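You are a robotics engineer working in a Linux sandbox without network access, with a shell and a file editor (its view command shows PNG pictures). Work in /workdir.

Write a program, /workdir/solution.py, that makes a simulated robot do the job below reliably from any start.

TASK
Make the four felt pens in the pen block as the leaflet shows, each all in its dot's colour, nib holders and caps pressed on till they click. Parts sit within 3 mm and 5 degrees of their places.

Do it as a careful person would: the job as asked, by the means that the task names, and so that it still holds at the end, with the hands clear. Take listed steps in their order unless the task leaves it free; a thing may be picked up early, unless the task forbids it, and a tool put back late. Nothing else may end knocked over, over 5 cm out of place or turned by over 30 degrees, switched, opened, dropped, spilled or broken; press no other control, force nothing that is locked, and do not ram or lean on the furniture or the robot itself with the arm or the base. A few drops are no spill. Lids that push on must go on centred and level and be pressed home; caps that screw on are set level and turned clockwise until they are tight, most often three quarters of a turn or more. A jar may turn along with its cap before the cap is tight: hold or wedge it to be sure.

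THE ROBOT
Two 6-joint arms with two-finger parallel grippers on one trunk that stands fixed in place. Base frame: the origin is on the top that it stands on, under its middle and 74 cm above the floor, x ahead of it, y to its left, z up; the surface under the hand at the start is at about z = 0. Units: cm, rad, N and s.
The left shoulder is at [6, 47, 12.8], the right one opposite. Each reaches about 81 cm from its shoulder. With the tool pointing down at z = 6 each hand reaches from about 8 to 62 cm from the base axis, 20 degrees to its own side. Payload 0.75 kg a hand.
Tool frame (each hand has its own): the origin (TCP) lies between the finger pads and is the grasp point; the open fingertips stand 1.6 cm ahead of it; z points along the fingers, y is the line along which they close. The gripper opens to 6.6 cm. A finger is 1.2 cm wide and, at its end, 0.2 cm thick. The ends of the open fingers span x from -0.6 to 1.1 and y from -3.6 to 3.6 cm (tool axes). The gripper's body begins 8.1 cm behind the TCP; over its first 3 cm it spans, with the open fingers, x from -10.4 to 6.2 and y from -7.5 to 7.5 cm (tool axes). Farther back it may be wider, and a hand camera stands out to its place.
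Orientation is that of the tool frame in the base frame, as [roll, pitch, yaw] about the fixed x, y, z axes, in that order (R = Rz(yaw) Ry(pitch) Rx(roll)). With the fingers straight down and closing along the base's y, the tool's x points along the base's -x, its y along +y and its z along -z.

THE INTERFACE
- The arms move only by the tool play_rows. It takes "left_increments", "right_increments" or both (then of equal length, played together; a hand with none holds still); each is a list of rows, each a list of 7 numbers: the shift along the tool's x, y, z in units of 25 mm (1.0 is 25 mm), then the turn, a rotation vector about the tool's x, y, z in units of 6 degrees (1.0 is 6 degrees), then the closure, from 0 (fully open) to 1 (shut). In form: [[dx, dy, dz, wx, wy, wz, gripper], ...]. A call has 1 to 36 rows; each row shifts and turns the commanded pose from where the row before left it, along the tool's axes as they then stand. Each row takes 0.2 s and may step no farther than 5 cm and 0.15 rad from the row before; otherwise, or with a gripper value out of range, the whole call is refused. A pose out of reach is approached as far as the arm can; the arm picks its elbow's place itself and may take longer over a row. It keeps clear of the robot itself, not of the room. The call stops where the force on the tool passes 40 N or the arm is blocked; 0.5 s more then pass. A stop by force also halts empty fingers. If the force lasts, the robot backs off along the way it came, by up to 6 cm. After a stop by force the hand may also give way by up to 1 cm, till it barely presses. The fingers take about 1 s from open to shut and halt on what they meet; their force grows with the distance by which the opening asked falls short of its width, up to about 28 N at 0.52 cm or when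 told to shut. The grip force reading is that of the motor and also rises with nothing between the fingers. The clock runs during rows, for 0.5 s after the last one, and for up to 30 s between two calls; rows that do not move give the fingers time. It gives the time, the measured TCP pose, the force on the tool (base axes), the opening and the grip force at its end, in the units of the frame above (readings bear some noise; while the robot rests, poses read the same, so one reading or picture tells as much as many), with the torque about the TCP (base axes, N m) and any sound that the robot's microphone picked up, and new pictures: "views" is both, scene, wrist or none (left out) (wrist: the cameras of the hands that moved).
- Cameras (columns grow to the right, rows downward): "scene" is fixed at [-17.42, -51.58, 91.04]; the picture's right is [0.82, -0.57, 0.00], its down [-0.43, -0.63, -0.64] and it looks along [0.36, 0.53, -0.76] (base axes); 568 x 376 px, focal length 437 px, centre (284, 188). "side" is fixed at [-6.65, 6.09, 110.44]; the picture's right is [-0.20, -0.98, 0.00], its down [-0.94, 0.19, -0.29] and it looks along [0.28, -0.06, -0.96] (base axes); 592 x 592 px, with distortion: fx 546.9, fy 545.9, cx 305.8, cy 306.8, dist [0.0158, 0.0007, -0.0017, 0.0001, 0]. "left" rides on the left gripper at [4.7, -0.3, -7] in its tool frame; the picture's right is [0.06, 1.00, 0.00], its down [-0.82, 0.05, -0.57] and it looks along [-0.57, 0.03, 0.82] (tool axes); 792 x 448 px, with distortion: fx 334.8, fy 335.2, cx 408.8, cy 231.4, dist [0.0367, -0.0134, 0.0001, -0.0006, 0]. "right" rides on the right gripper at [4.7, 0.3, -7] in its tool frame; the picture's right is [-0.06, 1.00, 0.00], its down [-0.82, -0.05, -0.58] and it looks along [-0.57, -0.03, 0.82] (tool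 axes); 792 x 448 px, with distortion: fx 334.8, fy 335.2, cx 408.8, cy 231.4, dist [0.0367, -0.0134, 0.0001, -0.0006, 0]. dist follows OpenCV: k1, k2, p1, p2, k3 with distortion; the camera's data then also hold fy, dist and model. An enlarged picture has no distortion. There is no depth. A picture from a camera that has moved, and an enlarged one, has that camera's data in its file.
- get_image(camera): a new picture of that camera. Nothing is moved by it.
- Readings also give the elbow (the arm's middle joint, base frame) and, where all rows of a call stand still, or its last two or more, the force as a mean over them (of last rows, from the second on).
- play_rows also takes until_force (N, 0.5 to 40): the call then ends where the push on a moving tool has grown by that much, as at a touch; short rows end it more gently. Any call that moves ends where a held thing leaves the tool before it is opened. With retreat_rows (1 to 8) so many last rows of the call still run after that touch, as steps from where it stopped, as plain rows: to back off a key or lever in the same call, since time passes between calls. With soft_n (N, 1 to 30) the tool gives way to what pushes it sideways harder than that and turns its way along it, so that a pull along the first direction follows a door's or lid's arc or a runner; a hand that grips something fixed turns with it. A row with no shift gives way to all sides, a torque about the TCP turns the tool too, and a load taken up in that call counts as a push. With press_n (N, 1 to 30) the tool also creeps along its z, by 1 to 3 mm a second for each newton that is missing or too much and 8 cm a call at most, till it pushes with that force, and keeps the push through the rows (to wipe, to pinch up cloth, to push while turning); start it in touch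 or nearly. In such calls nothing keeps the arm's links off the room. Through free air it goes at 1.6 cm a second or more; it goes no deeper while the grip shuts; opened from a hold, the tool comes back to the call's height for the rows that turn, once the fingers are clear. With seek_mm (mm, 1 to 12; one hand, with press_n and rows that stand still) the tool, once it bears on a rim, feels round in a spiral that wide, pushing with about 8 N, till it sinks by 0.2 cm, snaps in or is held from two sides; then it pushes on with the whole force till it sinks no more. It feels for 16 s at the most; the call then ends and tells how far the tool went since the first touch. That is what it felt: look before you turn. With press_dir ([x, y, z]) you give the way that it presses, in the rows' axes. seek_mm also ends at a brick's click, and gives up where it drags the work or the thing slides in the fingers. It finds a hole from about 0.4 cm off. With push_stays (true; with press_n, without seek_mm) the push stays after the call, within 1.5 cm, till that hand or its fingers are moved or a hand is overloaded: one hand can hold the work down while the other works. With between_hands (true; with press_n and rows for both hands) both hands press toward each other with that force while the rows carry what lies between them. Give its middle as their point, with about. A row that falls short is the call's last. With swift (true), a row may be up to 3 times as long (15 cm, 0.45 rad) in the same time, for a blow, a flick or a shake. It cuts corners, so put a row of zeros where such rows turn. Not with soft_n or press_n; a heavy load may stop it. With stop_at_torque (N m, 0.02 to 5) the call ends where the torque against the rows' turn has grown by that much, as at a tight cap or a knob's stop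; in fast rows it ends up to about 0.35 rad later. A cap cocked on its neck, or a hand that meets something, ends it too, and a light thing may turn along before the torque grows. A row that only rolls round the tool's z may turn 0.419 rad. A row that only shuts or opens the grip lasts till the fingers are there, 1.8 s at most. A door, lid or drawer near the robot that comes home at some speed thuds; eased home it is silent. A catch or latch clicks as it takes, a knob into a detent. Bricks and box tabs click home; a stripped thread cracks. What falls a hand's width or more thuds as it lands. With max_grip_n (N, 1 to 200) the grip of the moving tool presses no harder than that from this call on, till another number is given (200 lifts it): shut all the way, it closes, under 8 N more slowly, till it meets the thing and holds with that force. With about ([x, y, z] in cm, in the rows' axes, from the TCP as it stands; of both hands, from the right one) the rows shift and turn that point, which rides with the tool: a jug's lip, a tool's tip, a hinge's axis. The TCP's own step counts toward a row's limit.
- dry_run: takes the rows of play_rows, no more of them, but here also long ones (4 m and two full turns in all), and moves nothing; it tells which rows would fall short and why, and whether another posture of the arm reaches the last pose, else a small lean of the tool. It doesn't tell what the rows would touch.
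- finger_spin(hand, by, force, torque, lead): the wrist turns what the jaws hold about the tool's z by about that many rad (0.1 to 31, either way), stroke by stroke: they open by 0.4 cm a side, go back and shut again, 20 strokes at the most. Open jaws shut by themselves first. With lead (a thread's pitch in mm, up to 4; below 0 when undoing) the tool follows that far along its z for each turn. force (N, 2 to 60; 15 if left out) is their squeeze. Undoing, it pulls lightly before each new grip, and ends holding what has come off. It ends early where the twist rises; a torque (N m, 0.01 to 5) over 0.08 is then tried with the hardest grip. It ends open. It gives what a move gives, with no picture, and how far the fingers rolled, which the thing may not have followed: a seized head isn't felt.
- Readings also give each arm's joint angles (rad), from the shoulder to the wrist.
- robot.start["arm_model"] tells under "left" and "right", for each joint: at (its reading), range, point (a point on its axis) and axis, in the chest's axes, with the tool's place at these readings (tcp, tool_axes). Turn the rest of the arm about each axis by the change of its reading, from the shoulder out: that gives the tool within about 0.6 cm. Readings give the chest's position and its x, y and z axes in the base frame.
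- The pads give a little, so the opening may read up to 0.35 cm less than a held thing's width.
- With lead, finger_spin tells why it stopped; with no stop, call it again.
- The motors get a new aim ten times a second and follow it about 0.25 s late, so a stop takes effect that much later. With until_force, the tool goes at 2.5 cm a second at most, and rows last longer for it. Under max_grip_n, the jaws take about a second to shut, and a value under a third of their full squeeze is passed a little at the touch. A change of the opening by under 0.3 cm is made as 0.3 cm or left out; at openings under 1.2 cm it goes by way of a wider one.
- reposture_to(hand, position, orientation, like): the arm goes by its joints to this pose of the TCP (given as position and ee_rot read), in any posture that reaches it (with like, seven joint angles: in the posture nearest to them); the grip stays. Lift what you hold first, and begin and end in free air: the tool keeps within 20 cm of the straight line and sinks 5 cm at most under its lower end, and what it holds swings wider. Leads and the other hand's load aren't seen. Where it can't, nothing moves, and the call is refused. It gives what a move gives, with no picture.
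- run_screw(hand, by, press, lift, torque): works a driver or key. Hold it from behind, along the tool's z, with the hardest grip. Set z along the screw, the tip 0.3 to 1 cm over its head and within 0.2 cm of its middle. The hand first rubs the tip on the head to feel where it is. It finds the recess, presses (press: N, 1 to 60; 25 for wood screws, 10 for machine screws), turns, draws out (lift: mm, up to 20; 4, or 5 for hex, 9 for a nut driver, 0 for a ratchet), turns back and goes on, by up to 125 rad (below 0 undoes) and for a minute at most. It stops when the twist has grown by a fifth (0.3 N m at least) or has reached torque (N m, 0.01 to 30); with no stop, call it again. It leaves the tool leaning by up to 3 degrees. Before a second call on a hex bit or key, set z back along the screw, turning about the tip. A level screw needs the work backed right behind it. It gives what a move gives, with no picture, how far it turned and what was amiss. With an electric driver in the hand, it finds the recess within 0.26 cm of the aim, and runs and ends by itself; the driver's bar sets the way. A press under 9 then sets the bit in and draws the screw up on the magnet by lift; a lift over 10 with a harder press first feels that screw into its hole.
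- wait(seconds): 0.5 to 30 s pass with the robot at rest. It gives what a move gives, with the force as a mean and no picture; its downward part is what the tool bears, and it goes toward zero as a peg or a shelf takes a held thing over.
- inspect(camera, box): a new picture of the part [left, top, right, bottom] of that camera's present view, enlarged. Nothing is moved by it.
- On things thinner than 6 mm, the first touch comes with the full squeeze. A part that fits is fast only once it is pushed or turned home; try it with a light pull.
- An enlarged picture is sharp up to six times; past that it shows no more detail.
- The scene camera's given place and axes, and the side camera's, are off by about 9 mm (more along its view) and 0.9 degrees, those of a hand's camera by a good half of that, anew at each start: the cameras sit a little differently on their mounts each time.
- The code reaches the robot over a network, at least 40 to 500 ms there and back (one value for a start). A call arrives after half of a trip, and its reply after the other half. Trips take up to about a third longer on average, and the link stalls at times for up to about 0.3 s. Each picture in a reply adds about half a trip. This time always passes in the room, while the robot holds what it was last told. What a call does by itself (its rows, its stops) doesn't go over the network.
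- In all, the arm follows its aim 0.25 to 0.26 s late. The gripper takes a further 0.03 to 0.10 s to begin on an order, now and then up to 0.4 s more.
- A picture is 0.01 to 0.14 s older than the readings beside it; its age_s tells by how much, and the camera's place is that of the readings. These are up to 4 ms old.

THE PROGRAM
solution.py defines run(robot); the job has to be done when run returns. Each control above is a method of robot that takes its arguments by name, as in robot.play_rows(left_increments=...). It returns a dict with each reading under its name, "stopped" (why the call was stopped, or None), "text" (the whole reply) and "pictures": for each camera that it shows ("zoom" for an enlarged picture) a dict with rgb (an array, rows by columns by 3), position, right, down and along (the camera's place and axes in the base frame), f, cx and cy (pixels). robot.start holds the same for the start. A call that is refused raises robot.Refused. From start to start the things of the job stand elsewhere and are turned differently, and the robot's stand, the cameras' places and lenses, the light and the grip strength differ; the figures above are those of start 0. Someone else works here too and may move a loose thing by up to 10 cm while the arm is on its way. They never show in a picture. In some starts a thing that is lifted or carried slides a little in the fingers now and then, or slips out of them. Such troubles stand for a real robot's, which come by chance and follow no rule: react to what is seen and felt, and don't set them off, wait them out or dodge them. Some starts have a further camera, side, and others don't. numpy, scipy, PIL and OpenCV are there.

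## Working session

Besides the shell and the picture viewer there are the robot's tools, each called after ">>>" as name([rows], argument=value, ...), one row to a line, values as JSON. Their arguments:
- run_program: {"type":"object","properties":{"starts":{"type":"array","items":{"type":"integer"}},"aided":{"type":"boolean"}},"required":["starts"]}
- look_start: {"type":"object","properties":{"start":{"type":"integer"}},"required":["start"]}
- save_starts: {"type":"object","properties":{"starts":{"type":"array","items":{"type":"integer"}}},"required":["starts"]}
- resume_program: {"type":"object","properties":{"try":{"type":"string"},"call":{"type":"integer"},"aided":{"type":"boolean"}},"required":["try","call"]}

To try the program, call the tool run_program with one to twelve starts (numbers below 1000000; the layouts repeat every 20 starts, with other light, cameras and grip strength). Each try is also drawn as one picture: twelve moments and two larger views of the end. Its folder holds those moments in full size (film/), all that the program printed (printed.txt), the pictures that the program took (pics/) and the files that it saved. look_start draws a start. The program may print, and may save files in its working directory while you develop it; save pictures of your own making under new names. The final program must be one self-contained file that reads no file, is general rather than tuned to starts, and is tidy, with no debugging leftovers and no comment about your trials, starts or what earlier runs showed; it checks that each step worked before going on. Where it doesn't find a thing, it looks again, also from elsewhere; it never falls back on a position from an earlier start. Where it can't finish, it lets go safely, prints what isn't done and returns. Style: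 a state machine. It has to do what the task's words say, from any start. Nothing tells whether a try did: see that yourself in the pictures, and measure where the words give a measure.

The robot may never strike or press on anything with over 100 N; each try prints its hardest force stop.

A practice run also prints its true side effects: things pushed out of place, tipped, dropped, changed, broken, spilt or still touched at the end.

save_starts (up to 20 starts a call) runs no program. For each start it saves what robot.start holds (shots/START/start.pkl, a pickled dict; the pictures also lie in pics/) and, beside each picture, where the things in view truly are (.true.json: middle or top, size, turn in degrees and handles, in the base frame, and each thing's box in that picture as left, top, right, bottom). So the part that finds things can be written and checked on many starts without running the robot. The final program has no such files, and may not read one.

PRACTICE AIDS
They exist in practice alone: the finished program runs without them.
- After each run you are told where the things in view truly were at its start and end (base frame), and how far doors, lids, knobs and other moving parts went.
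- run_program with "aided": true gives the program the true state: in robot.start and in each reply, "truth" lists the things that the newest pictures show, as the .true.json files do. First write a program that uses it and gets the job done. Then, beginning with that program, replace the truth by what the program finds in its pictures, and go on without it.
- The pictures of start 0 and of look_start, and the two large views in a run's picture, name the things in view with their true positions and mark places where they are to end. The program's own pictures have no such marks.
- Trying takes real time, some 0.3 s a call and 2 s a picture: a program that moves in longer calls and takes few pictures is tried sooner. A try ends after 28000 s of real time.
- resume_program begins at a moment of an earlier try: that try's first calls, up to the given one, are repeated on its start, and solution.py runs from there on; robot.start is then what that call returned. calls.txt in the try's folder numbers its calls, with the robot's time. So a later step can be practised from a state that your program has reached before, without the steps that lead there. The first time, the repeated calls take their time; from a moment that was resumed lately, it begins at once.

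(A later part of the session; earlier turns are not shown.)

```bash
cd /workdir; cat src/e_world.py src/e2_room.py src/f_plan.py
```

```text
# ---------------------------------------------------------------- clearance and paths

def filled(low, high, radius=0.9):
    """Spheres (x, y, z, radius) that fill a box."""
    inset = 0.6 * radius
    axes = [np.linspace(a + inset, b - inset, int((b - a - 2 * inset) / (1.6 * radius)) + 2)
            for a, b in zip(low, high)]
    return np.pad(np.stack(grid(*axes), 1), ((0, 0), (0, 1)), constant_values=radius)


HAND_BODY = np.vstack([
    filled([-2.2, -7.6, -10.1], [1.9, 7.6, -7.4]),
    filled([-3.9, -2.6, -13.5], [3.0, 2.6, -8.9], 1.6),
    filled([-11.5, -2.4, -14.0], [-6.2, 2.4, -10.1], 1.2),
    [[-5.2, 0, -12.4, 2.0], [5.1, 0, -8.25, 1.35], [3.0, 0, -8.6, 0.9]],
    [[0, 0, z, 3.6] for z in (-15.0, -17.5, -20.0)]])


def hand_spheres(opening, load=None):
    """The hand, and what it holds, as spheres in the tool frame."""
    spheres = [HAND_BODY] if load is None else [HAND_BODY, load]
    for z in (TIP, 1.1, 0.5, -0.3, -1.2, -2.3, -3.7, -5.3, -6.5):
        corners = finger_slice(z, opening)
        points = np.vstack([corners, (corners[:2] + corners[2:]) / 2])
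        spheres += [np.c_[points * [1, side, 1], np.full(6, 0.04 * (TIP - z))] for side in (1, -1)]
    return np.vstack(spheres)


class Box:
    def __init__(self, pose, low, high):
        self.floor, self.table = high[2] <= BOARD_TOP, high[2] <= 0
        self.pose = pose @ frame(origin=np.add(low, high) / 2)
        self.half = np.subtract(high, low) / 2

    def distance(self, points):
        beyond = np.abs((points - self.pose[:3, 3]) @ self.pose[:3, :3]) - self.half
        return length(np.maximum(beyond, 0)) + np.minimum(beyond.max(-1), 0)


class Rod:
    def __init__(self, foot, axis, height, radius):
        self.foot, self.axis, self.height, self.radius = np.array(foot), axis, height, radius

    def distance(self, points):
        away = points - self.foot
        along = away @ self.axis
        across = np.sqrt(np.maximum((away * away).sum(-1) - along**2, 0)) - self.radius
        along = np.abs(along - self.height / 2) - self.height / 2
        return (np.hypot(np.maximum(along, 0), np.maximum(across, 0))
                + np.minimum(np.maximum(along, across), 0))


def clearance(obstacles, poses, spheres, enough=6.0):
    """Smallest gap between the spheres and the obstacles, for each pose, up to a cap."""
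    points = apply(poses, spheres[:, :3])
    gap = np.full(len(poses), enough)
    reach = (length(spheres[:, :3] - [0, 0, -8]) + spheres[:, 3]).max()
    middles = apply(poses, [0, 0, -8.0])
    for obstacle in obstacles:
        near = obstacle.distance(middles) - reach < gap
        if near.any():
            gap[near] = np.minimum(gap[near],
                                   (obstacle.distance(points[near]) - spheres[:, 3]).min(1))
    return gap


def find_path(arm, goal, obstacles, spheres):
    """Corners of a clear path in joint space, as short and plain as possible."""
    ends = clearance(obstacles, arm.pose(np.array([arm.q, goal])), spheres)

    def clear(corners):
        path = polyline([arm.q] + corners, 0.025)
        if arm.room(path).min() < min(arm.room(path[[0, -1]]).min(), 0) - 0.01:
            return False
        poses = arm.pose(path)
        gone = np.r_[0, np.cumsum(np.abs(np.diff(path, axis=0)).max(1))]
        needed = np.minimum(ends[0] + 4 * gone, ends[1] + 4 * (gone[-1] - gone))
        needed = np.minimum(needed, 3.0) - 0.15
        return (clearance(obstacles, poses, spheres, 3.0) >= needed).all()

    def raised(q, angle):
        back = np.clip(q[1] - FOLDED[0], 0, angle)
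        return q - np.array([0, back, angle - back, 0, 0, 0])

    detours = [[]] + [[raised(arm.q, a), raised(goal, b)]
                      for a, b in sorted(itertools.product((0, 0.12, 0.25, 0.5), repeat=2),
                                         key=sum)[1:]]
    for a, b in itertools.product((0.0, 0.1, 0.3), repeat=2):
        folded = [np.r_[q[0], FOLDED, q[3:]] for q in (arm.q, goal)]
        detours.append([raised(arm.q, a), *folded, raised(goal, b)])
    for detour in detours:
        if clear(detour + [goal]):
            return detour + [goal]
    return None


def viewpoints(arm, target, distance, obstacles, spheres, rolls=(0, np.pi), gap=3.0):
    """Reachable joint readings that show a point from a distance, and their lines of sight."""
    rotations = hand_rotation(*grid(np.arange(24) * np.pi / 12, np.radians([0, 15, 30, 45, 60]),
                                    rolls))
    sight = apply(arm.mount, distance * unit(np.array([0, -0.17, 1])))
    poses = frame(rotations, target - rotations @ sight)
    q = arm.solve(poses)
    good = arm.room(q) > 0.03
    q, poses = q[good], poses[good]
    good = clearance(obstacles, poses, spheres, gap) >= gap
    return q[good], unit(target - apply(poses[good], arm.mount[:3, 3]))




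# ---------------------------------------------------------------- the room

def level_pose(place):
    return frame(turn(2, place[2]), [place[0], place[1], 0])


def border(half_x, half_y):
    """Points round a level rectangle."""
    x, y = grid(np.linspace(-half_x, half_x, 8), np.linspace(-half_y, half_y, 12))
    return np.c_[x, y, 0 * x][(np.abs(x) == half_x) | (np.abs(y) == half_y)]


def table_chart(views):
    """Where the bare, greenish table top shows; each camera has its own colour cast."""
    def greenness(view):
        return cv2.GaussianBlur(-chroma(view.rgb)[0], (0, 0), 1.0)

    usual = {}
    for view in views:
        values = greenness(view)[view.clear > 0]
        usual.setdefault(view.arm, []).append(np.percentile(values[values < 0.3], 72))
    return Chart(views, 0.0, lambda view: np.abs(greenness(view) - 0.04
                                                 - np.median(usual[view.arm])) < 0.09, True)


class Room:
    """What stands on and round the table besides the parts."""

    LATTICE = np.stack(grid([-3.5, 3.5], [-7.5, -2.5, 2.5, 7.5], [0.0]), 1)

    def __init__(self, arms):
        self.fixed = [Box(frame(), [-50, -150, -9], [150, 150, 0]),
                      Rod([0, 0, 0], UP, 90, 4.0), Rod([0, 0, 0], UP, 12, 6.0)]
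        for arm in arms:
            foot = arm.base[:3, 3] * [1, 1, 0]
            self.fixed += [Rod(foot, UP, 2.5, 10.8), Rod(foot, UP, 18, 7.5)]
        self.block = self.mat = self.rack = self.leaflet = self.walls = self.chart = None

    def map(self, views):
        """Find rack, mat, leaflet and walls by the patches of table that they cover."""
        chart = self.chart = table_chart(views)
        x, y = self.block[:2]

        def board(guess):
            place, score = chart.place(border(7.4, 11.4), border(5.8, 9.8), guess, (17, 17, 0.75), 1)
            return place if score > 0.55 else None

        self.rack, self.mat = board((x, y + 31, 0)), board((x, y - 33, 0))
        if self.mat is not None:
            steep = [view for view in views if length(view.eye[:2] - self.mat[:2]) < view.eye[2]]
            pegs = Chart(steep, PEG_TOP, lambda view: woody(view.rgb), False)
            around = (self.LATTICE[:, None] + 1.1 * circle(6)).reshape(-1, 3)
            place, score = pegs.place(self.LATTICE, around, self.mat, (0.8, 0.8, 0.1), 0.2)
            self.mat = place if score > 0.15 else self.mat
        inner, outer = border(4, 20.2) + [4.8, 0, 0], border(5, 21.8) + [4.2, 0, 0]
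        place, score = chart.place(outer[outer[:, 0] < 8], inner, (x + 19, y - 2, 0),
                                   (12, 16, 0.45), 1)
        self.leaflet = place if score > 0.55 else None
        bare = chart.values > 0.5
        far, side = bare.sum(0) * chart.CELL > 12, bare.sum(1) * chart.CELL > 12
        self.walls = chart.X[far].max(), chart.Y[side].min()

    def leaflet_solid(self):
        face = level_pose(self.leaflet) @ frame(turn(1, LEAFLET_LEAN))
        return Box(face, [-0.3, -21.3, -5], [17, 21.3, 31])

    def obstacles(self):
        """Solids for all of this; generous ones for what has not been found yet."""
        solids = list(self.fixed)
        y = -5.0 if self.block is None else self.block[1]
        if self.block is not None:
            block = level_pose(self.block[[0, 1, 3]])
            solids += [Box(block, [-3.9, -10.3, 0], [2.5, 10.3, BLOCK_TOP]),
                       Box(block, [-4.6, -10.8, 0], [4.0, 10.8, 0.9])]
        if self.rack is None:
            solids.append(Box(frame(), [14, y + 14, 0], [44, y + 55, 11]))
        else:
            solids.append(Box(level_pose(self.rack), [-6.6, -10.6, 0], [6.6, 10.6, RACK_TOP]))
        if self.mat is None:
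            solids.append(Box(frame(), [8, y - 60, 0], [44, y + 20, 5]))
        else:
            mat = level_pose(self.mat)
            solids.append(Box(mat, [-7, -10.7, 0], [7, 10.7, BOARD_TOP]))
            solids += [Rod(foot, UP, PEG_TOP, 0.6) for foot in apply(mat, self.LATTICE)]
        if self.leaflet is None:
            solids.append(Box(frame(turn(1, LEAFLET_LEAN), [41, 0, 0]), [0, -60, -9], [20, 50, 32]))
        else:
            solids.append(self.leaflet_solid())
        far, side = self.walls or (66, y - 66)
        return solids + [Box(frame(), [far - 1, -150, 0], [150, 150, 150]),
                         Box(frame(), [-50, -150, 0], [150, side + 1, 150])]

    def floors(self, view, pixel):
        """Heights on which a part seen at a pixel may rest; none on a dot or the leaflet."""
        dots = apply(block_pose(self.block), BLOCK_MARKS[:4])
        sight = np.linspace(view.eye, view.ground(pixel, 2.0), 30)
        if (length(dots - view.ground(pixel, BLOCK_TOP)).min() < 0.7 or self.leaflet is not None
                and self.leaflet_solid().distance(sight).min() < 0):
            return []
        for place, top, half in ((self.block[[0, 1, 3]], BLOCK_TOP, (3.9, 10.3)),
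                                 (self.rack, RACK_TOP, (6.6, 10.6)), (self.mat, BOARD_TOP, (7, 11))):
            if place is not None:
                spot = apply(inverse(level_pose(place)), view.ground(pixel, top + 1))
                if (np.abs(spot[:2]) < half).all():
                    return [top] if top == BOARD_TOP else [top, 0.0]
        return [0.0]


# ---------------------------------------------------------------- grasps

GRIP_HEIGHTS = {"barrel": (7.0, 6.0, 5.0), "core": (8.9, 8.0), "holder": (1.15, 0.85, 1.5),
                "cap": (2.3, 1.6, 3.0, 1.0)}
SPARE_OPENING = 1.0


class Hold:
    """A way of holding a part: the tool's pose in the part's frame, and how bad a choice it is.

    The fingers close along the part's y, at a height on it, and lean away from its axis.
    """

    def __init__(self, arm, height, lean, roll, depth, cost):
        rotation = hand_rotation(0.0, np.radians(lean), roll)
        self.pose = frame(rotation, height * UP - depth * rotation[:, 2])
        self.arm, self.height, self.lean, self.roll, self.cost = arm, height, lean, roll, cost
        self.style = arm.name, lean, roll


def holds(arm, part, leans):
    depths = (GRIP_DEPTH,) if part.standing else (1.4, 1.55) if part.kind == "core" else (1.0, 1.25)
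    for (rank, height), lean, roll, depth in itertools.product(
            enumerate(GRIP_HEIGHTS[part.kind]), leans, (0, np.pi), depths):
        if lean % 180 or not roll:
            yield Hold(arm, height, lean, roll, depth, 0.3 * rank + 4 * (depth - depths[0]))


def fitting_holds(arm, part):
    """Holds for putting a part in its pen: the camera should see its lower end, from high up."""
    for hold in holds(arm, part, (0, 15, 25, 35, 45, 55, 65, 78)):
        row = arm.pixels(hold.pose, np.zeros(3))[0][1]
        steepness = unit(apply(hold.pose, arm.mount[:3, 3]))[2]
        hold.cost += (hold.lean / 50) ** 2 + 2.5 * (1 - steepness)
        if part.long:
            hold.cost += 3.0 * (steepness > 0.972) + 1.0 * (row > 215)
        if 20 < row < 400:
            yield hold


def tool_poses(part, choices, obstacles, rise):
    """The best tool pose for each of one arm's holds on a part, and its cost (infinite if none).

    The hand has to be able to back off along its fingers, and to rise by so much.
    """
    arm = choices[0].arm
    headings = np.radians(np.arange(0, 360, 10) if part.standing else [0, -8, 8])
    below = part.pose[2, :2]
    headings += 0 if part.standing else np.arctan2(-below[1], -below[0])
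    poses = part.pose @ frame(turn(2, headings)) @ np.array([hold.pose for hold in choices])[:, None]
    way = np.array([poses, shifted(poses, -5 * poses[..., :3, 2]), shifted(poses, rise * UP)])
    q = arm.solve(way)
    room = arm.room(q).min(0)
    cost = np.where((room > 0.03) & (np.ptp(q, axis=0).max(-1) < 0.8) & (poses[..., 2, 2] < 0),
                    0.15 / (np.abs(room) + 0.1) + 0.5 * np.abs(np.sin(q[0, ..., 3])), np.inf)
    cost += 3 * np.abs(headings - headings[0]) * (not part.standing)
    good = np.isfinite(cost)
    if good.any():
        spheres = hand_spheres(2 * part.radius + SPARE_OPENING)
        floors = [solid for solid in obstacles if getattr(solid, "floor", False)]
        others = [solid for solid in obstacles if solid not in floors]
        good[good] = clearance(floors, poses[good], spheres, 1.0) > -0.05
        gap = np.min([clearance(others, pose[good], spheres, 2.0) for pose in way], 0)
        cost[~good] = np.inf
        cost[good] += np.where(gap > -0.3, 0.25 / (np.maximum(gap, 0) + 0.1)
                               - 12 * np.minimum(gap, 0), np.inf)
    return poses[np.arange(len(choices)), cost.argmin(1)], cost.min(1)
```

```bash
cd /workdir; cat src/g_cell.py src/z_debug.py
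```

```text
# ---------------------------------------------------------------- the work cell

# Where to look from: arm, place relative to the block, distance and line of sight.
STATIONS = [("left", (0, 31), 34, (0.4, 0.2, -1)), ("left", (0, 31), 34, (-0.1, -0.3, -1)),
            ("left", (14, 12), 34, (0.5, -0.1, -1)), ("left", (-4, 4), 32, (0.1, -0.4, -1)),
            ("right", (14, -12), 36, (0.4, 0.1, -1)), ("right", (-8, -20), 36, (0, 0, -1)),
            ("right", (0, -34), 32, (0.3, 0.2, -1)), ("right", (0, -42), 36, (-0.1, 0, -1)),
            ("right", (18, -38), 36, (0.4, 0, -1)),
            ("right", (8, -55), 36, (0.2, -0.3, -1)), ("right", (22, -50), 36, (0.5, -0.2, -1)),
            ("right", (-12, -5), 34, (0, 0.3, -1)), ("right", (8, 0), 30, (0, 0.3, -1)),
            ("right", (22, -25), 34, (0.3, 0.3, -1)), ("right", (-8, -45), 34, (-0.3, 0, -1)),
            ("left", (0, 35), 30, (0.5, -0.3, -1)), ("left", (-12, 10), 34, (0, -0.3, -1)),
            ("left", (0, 22), 32, (0.1, -0.5, -1)), ("left", (15, 35), 36, (0.3, 0, -1)),
            ("left", (-14, 22), 34, (-0.2, -0.2, -1)), ("left", (24, 22), 36, (0.4, -0.2, -1))]
FIRST_STATIONS = 9

# Heights over the barrel's foot: of each part's lower end when it is home, of the rim that
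# this end has to pass, and of the top of what is there before it.
SEAT = {"barrel": 0.0, "core": 0.35, "holder": 8.1, "cap": 9.68}
RIM = {"barrel": 3.0, "core": 8.9, "holder": 8.9, "cap": 10.9}
TOP = {"barrel": 3.0, "core": 8.9, "holder": 10.15, "cap": 12.58}


class Cell:
    """The arms and all that is known of the table: moving about, looking and planning."""

    def __init__(self, robot):
        self.arms = {name: Arm(robot, name) for name in ("left", "right")}
        self.room = Room(self.arms.values())
        self.dots = COLOURS
        self.views = []
        self.loose, self.seated = {}, {}
        self.failures = Counter()
        self.part = self.hold = self.in_hand = None

    def parts(self):
        return list(self.loose.values()) + list(self.seated.values())

    def missing(self):
        return [key for key in itertools.product(KINDS, COLOURS)
                if key not in self.loose and key not in self.seated]

    def pen(self, colour):
        """Where the foot of a colour's barrel belongs."""
        hole = apply(block_pose(self.room.block), BLOCK_MARKS[4 + self.dots.index(colour)])
        return hole - RIM["barrel"] * UP

    def seat(self, part):
        return part.copy(frame(origin=self.pen(part.colour) + SEAT[part.kind] * UP))

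    def held(self, pose=None):
        """The part in the fingers, at the present tool pose or at another."""
        return self.part.copy((self.hold.arm.pose() if pose is None else pose) @ self.in_hand)

    def obstacles(self, arm, around=None):
        """What an arm has to keep off, except a part that it works on and the pen under that."""
        other, = (other for other in self.arms.values() if other is not arm)
        hand = other.pose(PARKED)
        parts = [part for part in self.parts() if around is None or part.key != around.key
                 and (part.colour != around.colour or length((part.middle - around.middle)[:2]) > 1)]
        return self.room.obstacles() + [Rod(hand[:3, 3], -hand[:3, 2], 25, 12)] + parts

    def spheres(self, arm):
        if self.in_hand is None or arm is not self.hold.arm:
            return hand_spheres(arm.opening)
        load = self.part.spheres()
        return hand_spheres(arm.opening, np.c_[apply(self.in_hand, load[:, :3]), load[:, 3]])

    def travel(self, arm, goal):
        """Take an arm to joint readings along a clear path, the other arm waiting at its side."""
        for other in self.arms.values():
            if other is not arm and goal is not PARKED and np.abs(other.q - PARKED).max() > 0.1:
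                self.travel(other, PARKED)
        path = find_path(arm, goal, self.obstacles(arm), self.spheres(arm))
        if path is None:
            raise Setback(f"the {arm.name} arm has no clear path")
        arm.sweep(path)

    def look_at(self, arm, target, distance, sight):
        """A picture of a place, along a line of sight as near to the given one as can be."""
        q, lines = viewpoints(arm, np.array(target, float), distance, self.obstacles(arm),
                              self.spheres(arm))
        if not len(q):
            return None
        cost = (np.arccos(np.clip(lines @ unit(np.array(sight, float)), -1, 1))
                + 0.06 * np.abs(q - arm.q).sum(1) + 0.08 * np.abs(q[:, 3]))
        self.travel(arm, q[np.argmin(cost)])
        self.views.append(arm.look())
        return self.views[-1]

    def visit(self, station, aside):
        name, place, distance, sight = station
        target = np.r_[self.room.block[:2] + place, 2] + aside
        self.look_at(self.arms[name], target, distance, np.add(sight, aside / 12))

    def search(self, views):
        """Look for the missing parts in some views, and check each find against all views."""
        for view, colour in itertools.product(views, COLOURS):
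            kinds = [kind for kind in KINDS if (kind, colour) in self.missing()]
            guesses = list(candidates(view, colour, kinds, self.parts(), self.room.floors))
            found = [confirm(part, self.views, self.parts()) for part in guesses]
            for part, score in sorted(found, key=lambda pair: -pair[1]):
                apart = all(other.distance(part.middle) > 0.3 for other in self.parts())
                if score > 0.57 and apart and part.key in self.missing():
                    self.loose[part.key] = part

    def options(self, part, choices, rise=4.0):
        """Those of some holds that work on a part where it is: cost and tool pose for each."""
        found = {}
        for arm in self.arms.values():
            own = [hold for hold in choices if hold.arm is arm]
            if own:
                poses, costs = tool_poses(part, own, self.obstacles(arm, part), rise)
                found.update({hold: (cost, pose) for hold, cost, pose in zip(own, costs, poses)
                              if np.isfinite(cost)})
        return found

    def seat_options(self, part, choices):
        return self.options(self.seat(part), choices, TOP[part.kind] - SEAT[part.kind] + 1.5)

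    def best_hold(self, part, *ends):
        """The cheapest hold that is among the options at all ends of a way: cost and hold."""
        costs = [(hold.cost + 2 * self.failures[part.key, hold.style]
                  + sum(end[hold][0] for end in ends), hold)
                 for hold in ends[0] if all(hold in end for end in ends)]
        return min(costs, key=lambda pair: pair[0], default=(np.inf, None))

    def direct_way(self, part):
        """Cheapest way to carry a part straight to its seat: cost, hold and tool pose."""
        picks = self.options(part, [hold for arm in self.arms.values()
                                    for hold in fitting_holds(arm, part)])
        cost, hold = self.best_hold(part, picks, self.seat_options(part, picks))
        return cost, hold, hold and picks[hold][1]

    def free_spots(self, part):
        """Places on the bare table where a part could wait, well apart from each other."""
        x, y = grid(np.arange(12, 46, 2.0), self.room.block[1] + np.arange(-32, 32, 2.0))
        spots = np.c_[x, y, 0 * x + 1.5]
        solids = self.obstacles(self.arms["left"], part)
        gap = np.min([solid.distance(spots) + 5 * getattr(solid, "table", False)
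                      - getattr(solid, "floor", False) for solid in solids], 0)
        gap = np.where(self.room.chart.at(spots) > 0, gap, 0) - part.height / 2
        merit = np.minimum(gap, 4) - 0.1 * length(spots[:, :2] - self.room.block[:2])
        for _ in range(8):
            best = np.argmax(np.where(gap > 0.8, merit, -np.inf))
            if gap[best] > 0.8:
                yield spots[best] * [1, 1, 0]
            gap[length(spots - spots[best]) < 8] = 0

    def detour(self, part, picks):
        """Cheapest way to lay a part down so that it can go to its seat: cost, hold and place."""
        rests = list(stances(part.kind, part.colour, 0.0, 12))[part.long:]
        seats = self.seat_options(part, [hold for arm in self.arms.values()
                                         for hold in fitting_holds(arm, rests[-1])])
        best = np.inf, None, None
        for spot in self.free_spots(part):
            for rest in rests:
                rest = rest.copy(shifted(rest.pose, spot))
                cost, hold = self.best_hold(part, picks, self.options(rest, picks))
                if cost < best[0]:
                    cost += self.best_hold(part, self.options(rest, seats), seats)[0]
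                    best = min(best, (cost, hold, rest), key=lambda way: way[0])
            if best[0] < 6 + self.best_hold(part, picks)[0]:
                break
        return best




# ---- development aids
import pickle, time
np.set_printoptions(precision=2, suppress=True, linewidth=200, floatmode='fixed')
VIEWS, MOVES, NOTES, JOB = [], [], open('notes.txt', 'w'), []
def note(*words):
    print('v%d' % (len(VIEWS) - 1), *[('%.2f' % w if isinstance(w, (float, np.floating)) else w) for w in words], file=NOTES, flush=True)
_view_init = View.__init__
def _init(self, arm, picture):
    _view_init(self, arm, picture)
    j = JOB[0]
    VIEWS.append(dict(target=j.target, name=arm.name, q=arm.q.copy(), opening=arm.opening, tag=STATE[0],
                      picture={k: v for k, v in picture.items() if k != 'rgb'},
                      parts=[(p.kind, p.colour, p.pose) for p in j.parts()], in_hand=j.in_hand,
                      part=j.part and (j.part.kind, j.part.colour)))
View.__init__ = _init
_send = Arm.send
def _send2(self, aims):
    q0 = self.q
    try: _send(self, aims)
    finally: MOVES.append(dict(name=self.name, q0=q0, q=self.q, aims=joints_for(inverse(self.base) @ np.array(aims)), text=self.text, force=self.force, v=len(VIEWS), tag=STATE[0]))
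_listen = Arm.listen
def _listen2(self, reply):
    _listen(self, reply); self.text = reply.get('text', '')
    for h in re.findall('heard.*|.*leant.*', self.text): note(h)
Arm.listen = _listen2
Arm.send = _send2
STATE = ['']
def _wrap(name):
    f = getattr(Job, name)
    def g(self):
        STATE[0] = name
        if not JOB: JOB.append(self)
        if name in ('pick', 'survey', 'lay_down', 'recover', 'inspect', 'finish'): note('==', name, self.part if name not in ('choose', 'survey') else '', 'cpu %.0f' % time.process_time(),
             '%s lean %d roll %d h %.1f' % (self.hold.arm.name, self.hold.lean, self.hold.roll, self.hold.height) if name == 'pick' else '')
        return f(self)
    setattr(Job, name, g)
for _n in ('prepare', 'calibrate', 'survey', 'choose', 'pick', 'align', 'insert', 'inspect', 'press', 'check', 'lay_down', 'recover', 'finish'):
    if hasattr(Job, _n): _wrap(_n)
def dump(job):
    r = job.room
    pickle.dump(dict(views=VIEWS, block=r.block, room=(r.rack, r.mat, r.leaflet, r.walls), moves=MOVES,
                     cal=[a.calibration for a in job.arms.values()], start=dict(job.arms['left'].robot.start)), open('log.pkl', 'wb'))
    note('cpu', time.process_time())
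```

```bash
cd /workdir; cat src/h_job.py
```

```text
# ---------------------------------------------------------------- the job

PRESSED = ("holder", "cap")
PATIENCE = 8


class Job(Cell):
    """The state machine. Each state is a method that returns the next one."""

    def __init__(self, robot):
        super().__init__(robot)
        self.pick_pose = self.place_pose = self.rest = self.target = None
        self.setbacks = Counter()
        self.surveys = self.inspections = 0
        self.clicked = set()

    def run(self):
        state = self.prepare
        while state:
            try:
                state = state()
            except Setback as setback:
                note("SETBACK", setback)
                print(f"Setback: {setback}.")
                key = self.part and self.part.key
                self.setbacks[key] += 1
                self.failures[key, self.hold and self.hold.style] += 1
                state = self.recover if self.setbacks.total() < 5 * PATIENCE else None
        self.finish()

    # ---- getting to know the table

    def prepare(self):
        """Raise both arms and find the block."""
        for arm in self.arms.values():
            arm.sweep([np.r_[arm.q[0], FOLDED, arm.q[3:]], PARKED])
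            arm.anchor()
        for name, y in (("left", -2), ("right", -8), ("left", 8), ("right", -18)):
            view = self.look_at(self.arms[name], [30, y, 4], 37, [0.4, 0, -1])
            self.room.block = view and find_block(view, (30, -5, 0), (14, 26, 0.3))
            if self.room.block is not None:
                return self.calibrate
        raise Setback("the pen block is not to be seen")

    def calibrate(self):
        """Look at the block from many sides to learn where hands and cameras truly are."""
        views = []
        for arm in self.arms.values():
            target = apply(block_pose(self.room.block), [-1.2, 0, 0])
            q, lines = viewpoints(arm, target, 26, self.obstacles(arm), self.spheres(arm),
                                  np.arange(8) * np.pi / 4, 4.0)
            q = q[(lines[:, 2] < -0.7) & (np.abs(q[:, 3]) < 1.8)]
            chosen = [q[np.argmin(np.abs(q[:, 3:] - [0, 1.2, 0]).sum(1))]]
            while len(chosen) < 8:
                apart = length((q[:, None] - np.array(chosen)) * [2, 1.5, 1.5, 1, 1, 0.5]).min(1)
                chosen.append(q[np.argmax(apart)])
            own = []
            while chosen:
                self.travel(arm, chosen.pop(np.argmin([np.abs(c - arm.q).max() for c in chosen])))
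                own.append(arm.look())
            arm.fingertips = find_fingertips(own)
            views += own
        for _ in range(3):
            self.room.block, count = calibrate_on_block(views, self.room.block)
        if count < 11:
            raise Setback("the arms could not be calibrated")
        self.views += views
        for view in self.views:
            view.update()
        self.dots = read_dots(views, self.room.block)
        return self.survey

    def survey(self):
        """Look over the table, from other places each time, until all parts are found."""
        aside = np.zeros(3) if not self.surveys else 3 * turn(2, 2.4 * self.surveys)[:, 0]
        self.surveys += 1
        for station in STATIONS[:FIRST_STATIONS]:
            self.visit(station, aside)
        self.room.map(self.views)
        self.loose = {}
        self.search_pens()
        self.search(self.views[::-1])
        for station in STATIONS[FIRST_STATIONS:]:
            if self.missing():
                self.visit(station, aside)
                self.search(self.views[-1:])
        note("found", self.missing(), self.room.rack, self.room.mat, self.room.leaflet, self.room.walls)
        return self.choose

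    def search_pens(self):
        """Find parts that were left on their pens without being known to be home."""
        for colour in COLOURS:
            for kind in [kind for kind in KINDS if (kind, colour) not in self.seated][:1]:
                seat = self.seat(Part(kind, colour, None))
                part, score = confirm(seat.copy(shifted(seat.pose, 0.3 * UP)), self.views, self.parts())
                if score > 0.57 and length((part.middle - seat.middle)[:2]) < 0.6:
                    self.loose[part.key] = part

    # ---- taking a part

    def due(self):
        """The parts of the leaflet's present step, for the pen farthest from their arm first."""
        for kind in KINDS:
            colours = [colour for colour in self.dots if (kind, colour) not in self.seated
                       and all(self.setbacks[any_kind, colour] < PATIENCE for any_kind in KINDS)]
            if colours:
                return [(kind, colour) for colour in (colours if kind in PRESSED else colours[::-1])]
        return []

    def choose(self):
        """Take a part that can go straight to its pen, else one that can be laid down better."""
        self.part = self.hold = self.rest = None
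        self.views = []
        due = self.due()
        if not due:
            return self.inspect
        ways = []
        for part in [self.loose[key] for key in due if key in self.loose]:
            ways.append((*self.direct_way(part), part, None))
            if ways[-1][0] < 7:
                break
        else:
            for *_, part, _ in list(ways):
                picks = self.options(part, [hold for arm in self.arms.values()
                                            for hold in holds(arm, part, range(0, 181, 15))])
                cost, hold, rest = self.detour(part, picks)
                ways.append((cost + 2, hold, hold and picks[hold][1], part, rest))
        cost, *way = min(ways, key=lambda way: way[0], default=(np.inf,))
        note("ways", [round(float(w[0]), 1) for w in ways])
        if not np.isfinite(cost):
            self.part = Part(*due[0], None)
            self.setbacks[due[0]] += 1
            raise Setback(f"the {self.part} is {'out of reach' if ways else 'not to be seen'}")
        self.hold, self.pick_pose, self.part, self.rest = way
        return self.pick

    def pick(self):
        """Measure the part from two distances, grip it and lift it."""
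        arm, part, grip = self.hold.arm, self.part, self.hold.pose
        known = self.pick_pose @ inverse(grip)
        doubt = (0.4, 0.4, 0.15, 0.01, 0.01) if part.standing else (0.15, 0.4, 0.4, 0.1, 0.06)
        arm.grip(2 * part.radius + SPARE_OPENING)
        self.travel(arm, arm.solve(self.pick_pose @ frame(origin=-6 * UP)))
        for closer in (False, True):
            if closer:
                arm.glide(part.pose @ grip @ frame(origin=-2.5 * UP))
            self.views.append(arm.look(part.ends))
            part.pose = known
            score = refine(part, self.views, doubt, self.parts(), 0.6, sunk(part))
            note("pick", score, part.middle - part.copy(known).middle, part.axis)
            if score < 0.42 or part.kind == "cap" and wrong_way_round(part, self.views):
                raise Setback(f"the {part} is not where it was")
        self.views = []
        arm.settle(part.pose @ grip, GRIP_DEPTH * UP, 0.12)
        self.in_hand = frame(inverse(grip)[:3, :3], apply(inverse(arm.pose()), part.at(0)) * [1, 0, 1])
        arm.grip(0.0)
        arm.send([arm.aim] * 2)
        note("grip", arm.opening, self.in_hand[:3, 3] - inverse(grip)[:3, 3])
        if not self.holding():
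            raise Setback(f"the {part} is not in the fingers")
        del self.loose[part.key]
        if length((part.middle - self.seat(part).middle)[:2]) < 0.6 and part.standing:
            self.place_pose, self.target = arm.pose(), self.held().at(0)
            self.target[2] = self.pen(part.colour)[2]
            return self.press
        arm.glide(shifted(arm.pose(), 4.0 * unit(part.axis * part.axis[2] * part.standing + 0.01 * UP)),
                  force=0)
        return self.lay_down if self.rest else self.align

    def holding(self):
        return (self.in_hand is not None and self.hold.arm.closure == 1
                and abs(self.hold.arm.opening + 0.17 - 2 * self.part.radius) < 0.55)

    def measure_held(self, view):
        """Find how the part sits in the fingers, searching wider if it has slid."""
        if not self.holding():
            raise Setback(f"the {self.part} has left the fingers")

        def fit(slide, tilt):
            pivot = frame(origin=self.hold.height * UP)
            held = self.held(view.tool)
            held.pose = held.pose @ pivot @ frame(turn(1, tilt), slide * UP) @ inverse(pivot)
            score = refine(held, [view], (0.1, 0.03, 0.3, 0.008, 0.08), pivot=self.hold.height)
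            in_hand = inverse(view.tool) @ held.pose
            crooked = abs(in_hand[1, 2]) > 0.07 or abs(in_hand[1, 3]) > 0.5
            return score * (not crooked) - 0.05 * bool(slide or tilt), in_hand

        fits = [fit(0, 0)]
        if fits[0][0] < 0.6:
            fits += [fit(*start) for start in itertools.product((0, -0.7, 0.7, -1.4),
                                                                (0, -0.12, 0.12, -0.3, 0.3))]
        score, in_hand = max(fits, key=lambda pair: pair[0])
        change = twist(frame(), inverse(self.in_hand) @ in_hand)
        note("held", score, len(fits), change)
        if score < 0.3:
            raise Setback(f"the {self.part} cannot be made out in the fingers")
        self.in_hand = in_hand
        self.hold.pose = inverse(in_hand)
        return max(length(change[:3]), self.part.height * length(change[3:]))

    def lay_down(self):
        """Set the part on a free spot, turned so that it can be taken up in a better way."""
        arm = self.hold.arm
        self.measure_held(arm.look(self.held().ends))
        options = self.options(self.rest, [self.hold]) if self.rest else {}
        if not options:
            _, _, self.rest = self.detour(self.part, {self.hold: (0, None)})
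            if self.rest is None:
                raise Setback(f"there is no place for the {self.part}")
            options = self.options(self.rest, [self.hold])
        pose = options[self.hold][1]
        self.travel(arm, arm.solve(shifted(pose, 4 * UP)))
        arm.glide(shifted(pose, 0.6 * UP))
        arm.glide(shifted(pose, -0.25 * UP), 0.3, force=0)
        self.loose[self.part.key] = self.rest.copy(self.held().pose)
        self.let_go()
        return self.choose

    def let_go(self):
        arm = self.hold.arm
        arm.grip(2 * self.part.radius + SPARE_OPENING)
        self.in_hand = None
        arm.glide(arm.pose() @ frame(origin=-5 * UP), force=0)

    # ---- fitting it

    def over(self, height):
        """Tool pose that holds the part upright over the target, its lower end at a height."""
        planned = (self.place_pose @ self.in_hand)[:3, :3]
        upright = from_rotvec(np.cross(planned[:, 2], UP)) @ planned
        return frame(upright, self.target + height * UP) @ inverse(self.in_hand)

    def lookouts(self):
        """Two tool poses beside the pen from which the camera sees its top past the held part."""
        arm, kind = self.hold.arm, self.part.kind
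        hover = self.over(TOP[kind] + 1.5)
        offsets = np.vstack([radius * circle(16) for radius in (2.0, 3.0, 4.5, 6.0, 8.0)])
        poses = shifted(hover, offsets)
        heights = (3.0,) if kind == "barrel" else (TOP[kind] - 0.5, TOP[kind] - 2.5)
        marks = np.vstack([self.target + 1.2 * circle(8) + height * UP for height in heights])
        rows = arm.pixels(poses, marks)[0][..., 1]
        seen = (rows > 15) & (rows < 185)
        others = [part for part in self.seated.values() if part.colour != self.part.colour]
        for index, pose in enumerate(poses):
            for part in others + [self.held(pose)]:
                seen[index] &= part.hits(apply(pose, arm.mount[:3, 3]), marks)[0] > 1
        merit = seen.mean(1) - 0.04 * length(offsets) - 5 * (arm.room(arm.solve(poses)) < 0)
        obstacles, spheres = self.obstacles(arm), self.spheres(arm)
        needed = min(0.8, clearance(obstacles, hover[None], spheres)[0] - 0.1)
        for share in (0.25, 0.5, 0.75, 1.0):
            merit -= 2 * (clearance(obstacles, shifted(hover, share * offsets), spheres, 1.0) < needed)
        first = np.argmax(merit)
        second = np.argmax(merit + 0.1 * np.minimum(length(offsets - offsets[first]), 4))
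        note("lookouts", offsets[first][:2], merit[first], offsets[second][:2], merit[second])
        return poses[second], poses[first]

    def measure_hole(self, views):
        """Where the barrel's foot belongs, from the dots and holes near it."""
        block, foot = block_pose(self.room.block), self.pen(self.part.colour)
        information, pull, count = np.eye(3) / 0.3**2, np.zeros(3), 0
        for view in views:
            for index, pixel in zip(*trace_marks(view, block)):
                mark, ray = apply(block, BLOCK_MARKS[index]), unit(view.ray(pixel))
                weight = (np.eye(3) - np.outer(ray, ray)) / (0.02 + 0.005 * length(mark - foot)) ** 2
                information, pull, count = information + weight, pull + weight @ (view.eye - mark), count + 1
        note("hole", count, np.linalg.solve(information, pull))
        if count < 2:
            raise Setback("the block's holes are not where they were")
        return foot + np.linalg.solve(information, pull)

    def measure_pen(self, views):
        """Where the foot of an upright pen would be whose top is where the views show it."""
        top = self.seated["holder" if self.part.kind == "cap" else "barrel", self.part.colour].copy()
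        others = [part for part in self.parts() if part.key != top.key]
        pivot = RIM[self.part.kind] - SEAT[top.kind]
        score = refine(top, views, (0.3, 0.3, 0.15, 0.015, 0.015), others, 0.6, BLOCK_TOP + 0.2, pivot)
        note("pen", score, top.at(pivot) - RIM[self.part.kind] * UP - self.pen(top.colour), top.axis)
        if score < 0.35:
            raise Setback(f"the {top} is not where it was")
        return top.at(pivot) - RIM[self.part.kind] * UP

    def align(self):
        """Carry the part to its pen and measure both from the posture in which they will meet."""
        arm, kind = self.hold.arm, self.part.kind
        options = self.seat_options(self.part, [self.hold])
        if not options:
            return self.lay_down
        self.place_pose, self.target = options[self.hold][1], self.pen(self.part.colour)
        views = []
        for pose in self.lookouts():
            if views:
                arm.glide(self.over(TOP[kind] + 1.5))
                arm.glide(pose)
            else:
                self.travel(arm, arm.solve(pose))
            marks = self.target + np.array([[0, 0, TOP[kind]], [0, 0, TOP[kind] - 3]])
            views.append(arm.look(np.vstack([self.held().ends, marks]), 2.0))
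            if self.measure_held(views[-1]) > 0.9:
                return self.align
        self.target = self.measure_hole(views) if kind == "barrel" else self.measure_pen(views)
        arm.glide(self.over(TOP[kind] + 1.5))
        return self.insert

    def tip(self):
        """The held part's lower end, relative to the target."""
        return self.held().at(0) - self.target

    def insert(self):
        """Lower the part past the rim, trying round about if it lands on it."""
        arm, kind = self.hold.arm, self.part.kind
        arm.settle(self.over(TOP[kind] + 0.5), self.in_hand[:3, 3], (0.12, 0.12, 0.3))
        self.measure_held(arm.look(self.held().ends))
        for offset in np.vstack([np.zeros((2, 3)), 0.14 * circle(5)]):
            arm.settle(shifted(self.over(RIM[kind] + 0.4), offset), self.in_hand[:3, 3], (0.07, 0.07, 0.25))
            above = self.tip() - RIM[kind] * UP
            arm.glide(shifted(self.over(RIM[kind] - 0.8), offset), 0.3, force=0)
            note("poke", above, self.tip() - RIM[kind] * UP, arm.load)
            if self.tip()[2] < RIM[kind] - 0.38:
                return self.press
            arm.look(self.held().ends)
        raise Setback(f"the {self.part} does not go in")

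    def press(self):
        """Take the part down to its seat, and push harder and harder till it clicks."""
        arm, part = self.hold.arm, self.part
        height = SEAT[part.kind]
        if part.kind == "core":
            height = TOP["core"] + 1.3 - self.hold.height
        clicks = arm.clicks
        arm.glide(self.over(height), 0.7, force=0)
        note("seat", self.tip() - height * UP, arm.load)
        if part.kind in PRESSED:
            for force in (4, 8, 12, 16, 20, 24, 28):
                if arm.clicks > clicks or arm.load > 32:
                    break
                arm.follow(np.tile(arm.solve(self.over(height)), (3, 1)), force)
                note("press", force, self.tip() - height * UP, arm.load, arm.clicks - clicks)
            if arm.clicks > clicks:
                self.clicked.add(part.key)
            arm.follow(np.tile(arm.q, (2, 1)), 0)
            if part.key not in self.clicked:
                raise Setback(f"the {part} did not click")
        elif self.tip()[2] > height + 0.6:
            raise Setback(f"the {part} sticks on its way in")
        self.let_go()
        return self.check

    def check(self):
        """See that the part stays where it belongs."""
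        part = self.seat(self.part)
        seen = part.copy(frame(origin=self.target + SEAT[part.kind] * UP))
        view = self.hold.arm.look(seen.ends)
        score = refine(seen, [view], (0.2, 0.2, 0.3, 0.015, 0.015), self.parts(), 0.5, self.hidden(part))
        error = seen.middle - self.target - (SEAT[part.kind] + part.height / 2) * UP
        note("check", score, error, seen.axis)
        if score < 0.3 or length(error) > 0.7:
            raise Setback(f"the {part} is not in its place")
        self.seated[part.key] = part
        return self.choose

    def hidden(self, part):
        return self.pen(part.colour)[2] + (RIM["core"] + 0.1 if part.kind == "core" else 3.2)

    def inspect(self):
        return None

    def recover(self):
        """Get the hand free, then go on with the part if it is still held, else look again."""
        if self.room.chart is None:
            return self.prepare
        if self.holding() and self.part.key not in self.clicked:
            arm, held = self.hold.arm, self.held()
            over_pen = length((held.at(0) - self.pen(held.colour))[:2]) < 1.5
            rise = self.pen(held.colour)[2] + TOP[held.kind] + 1.5 - held.at(0)[2] if over_pen else 2
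            self.loose.pop(held.key, None)
            arm.glide(shifted(arm.pose(), max(rise, 0) * UP), force=0)
            return self.lay_down if self.rest or self.setbacks[held.key] % 3 == 0 else self.align
        if self.in_hand is not None:
            self.let_go()
        self.part = self.hold = None
        self.views = self.views[-1:]
        return self.survey

    def finish(self):
        for arm in self.arms.values():
            self.travel(arm, PARKED)
        undone = [f"{colour} {kind}" for kind in KINDS for colour in COLOURS if (kind, colour) not in self.seated]
        print("Not done: " + ", ".join(undone) if undone else "All four pens are made.")


def run(robot):
    job = Job(robot)
    try:
        job.run()
    finally:
        dump(job)
```

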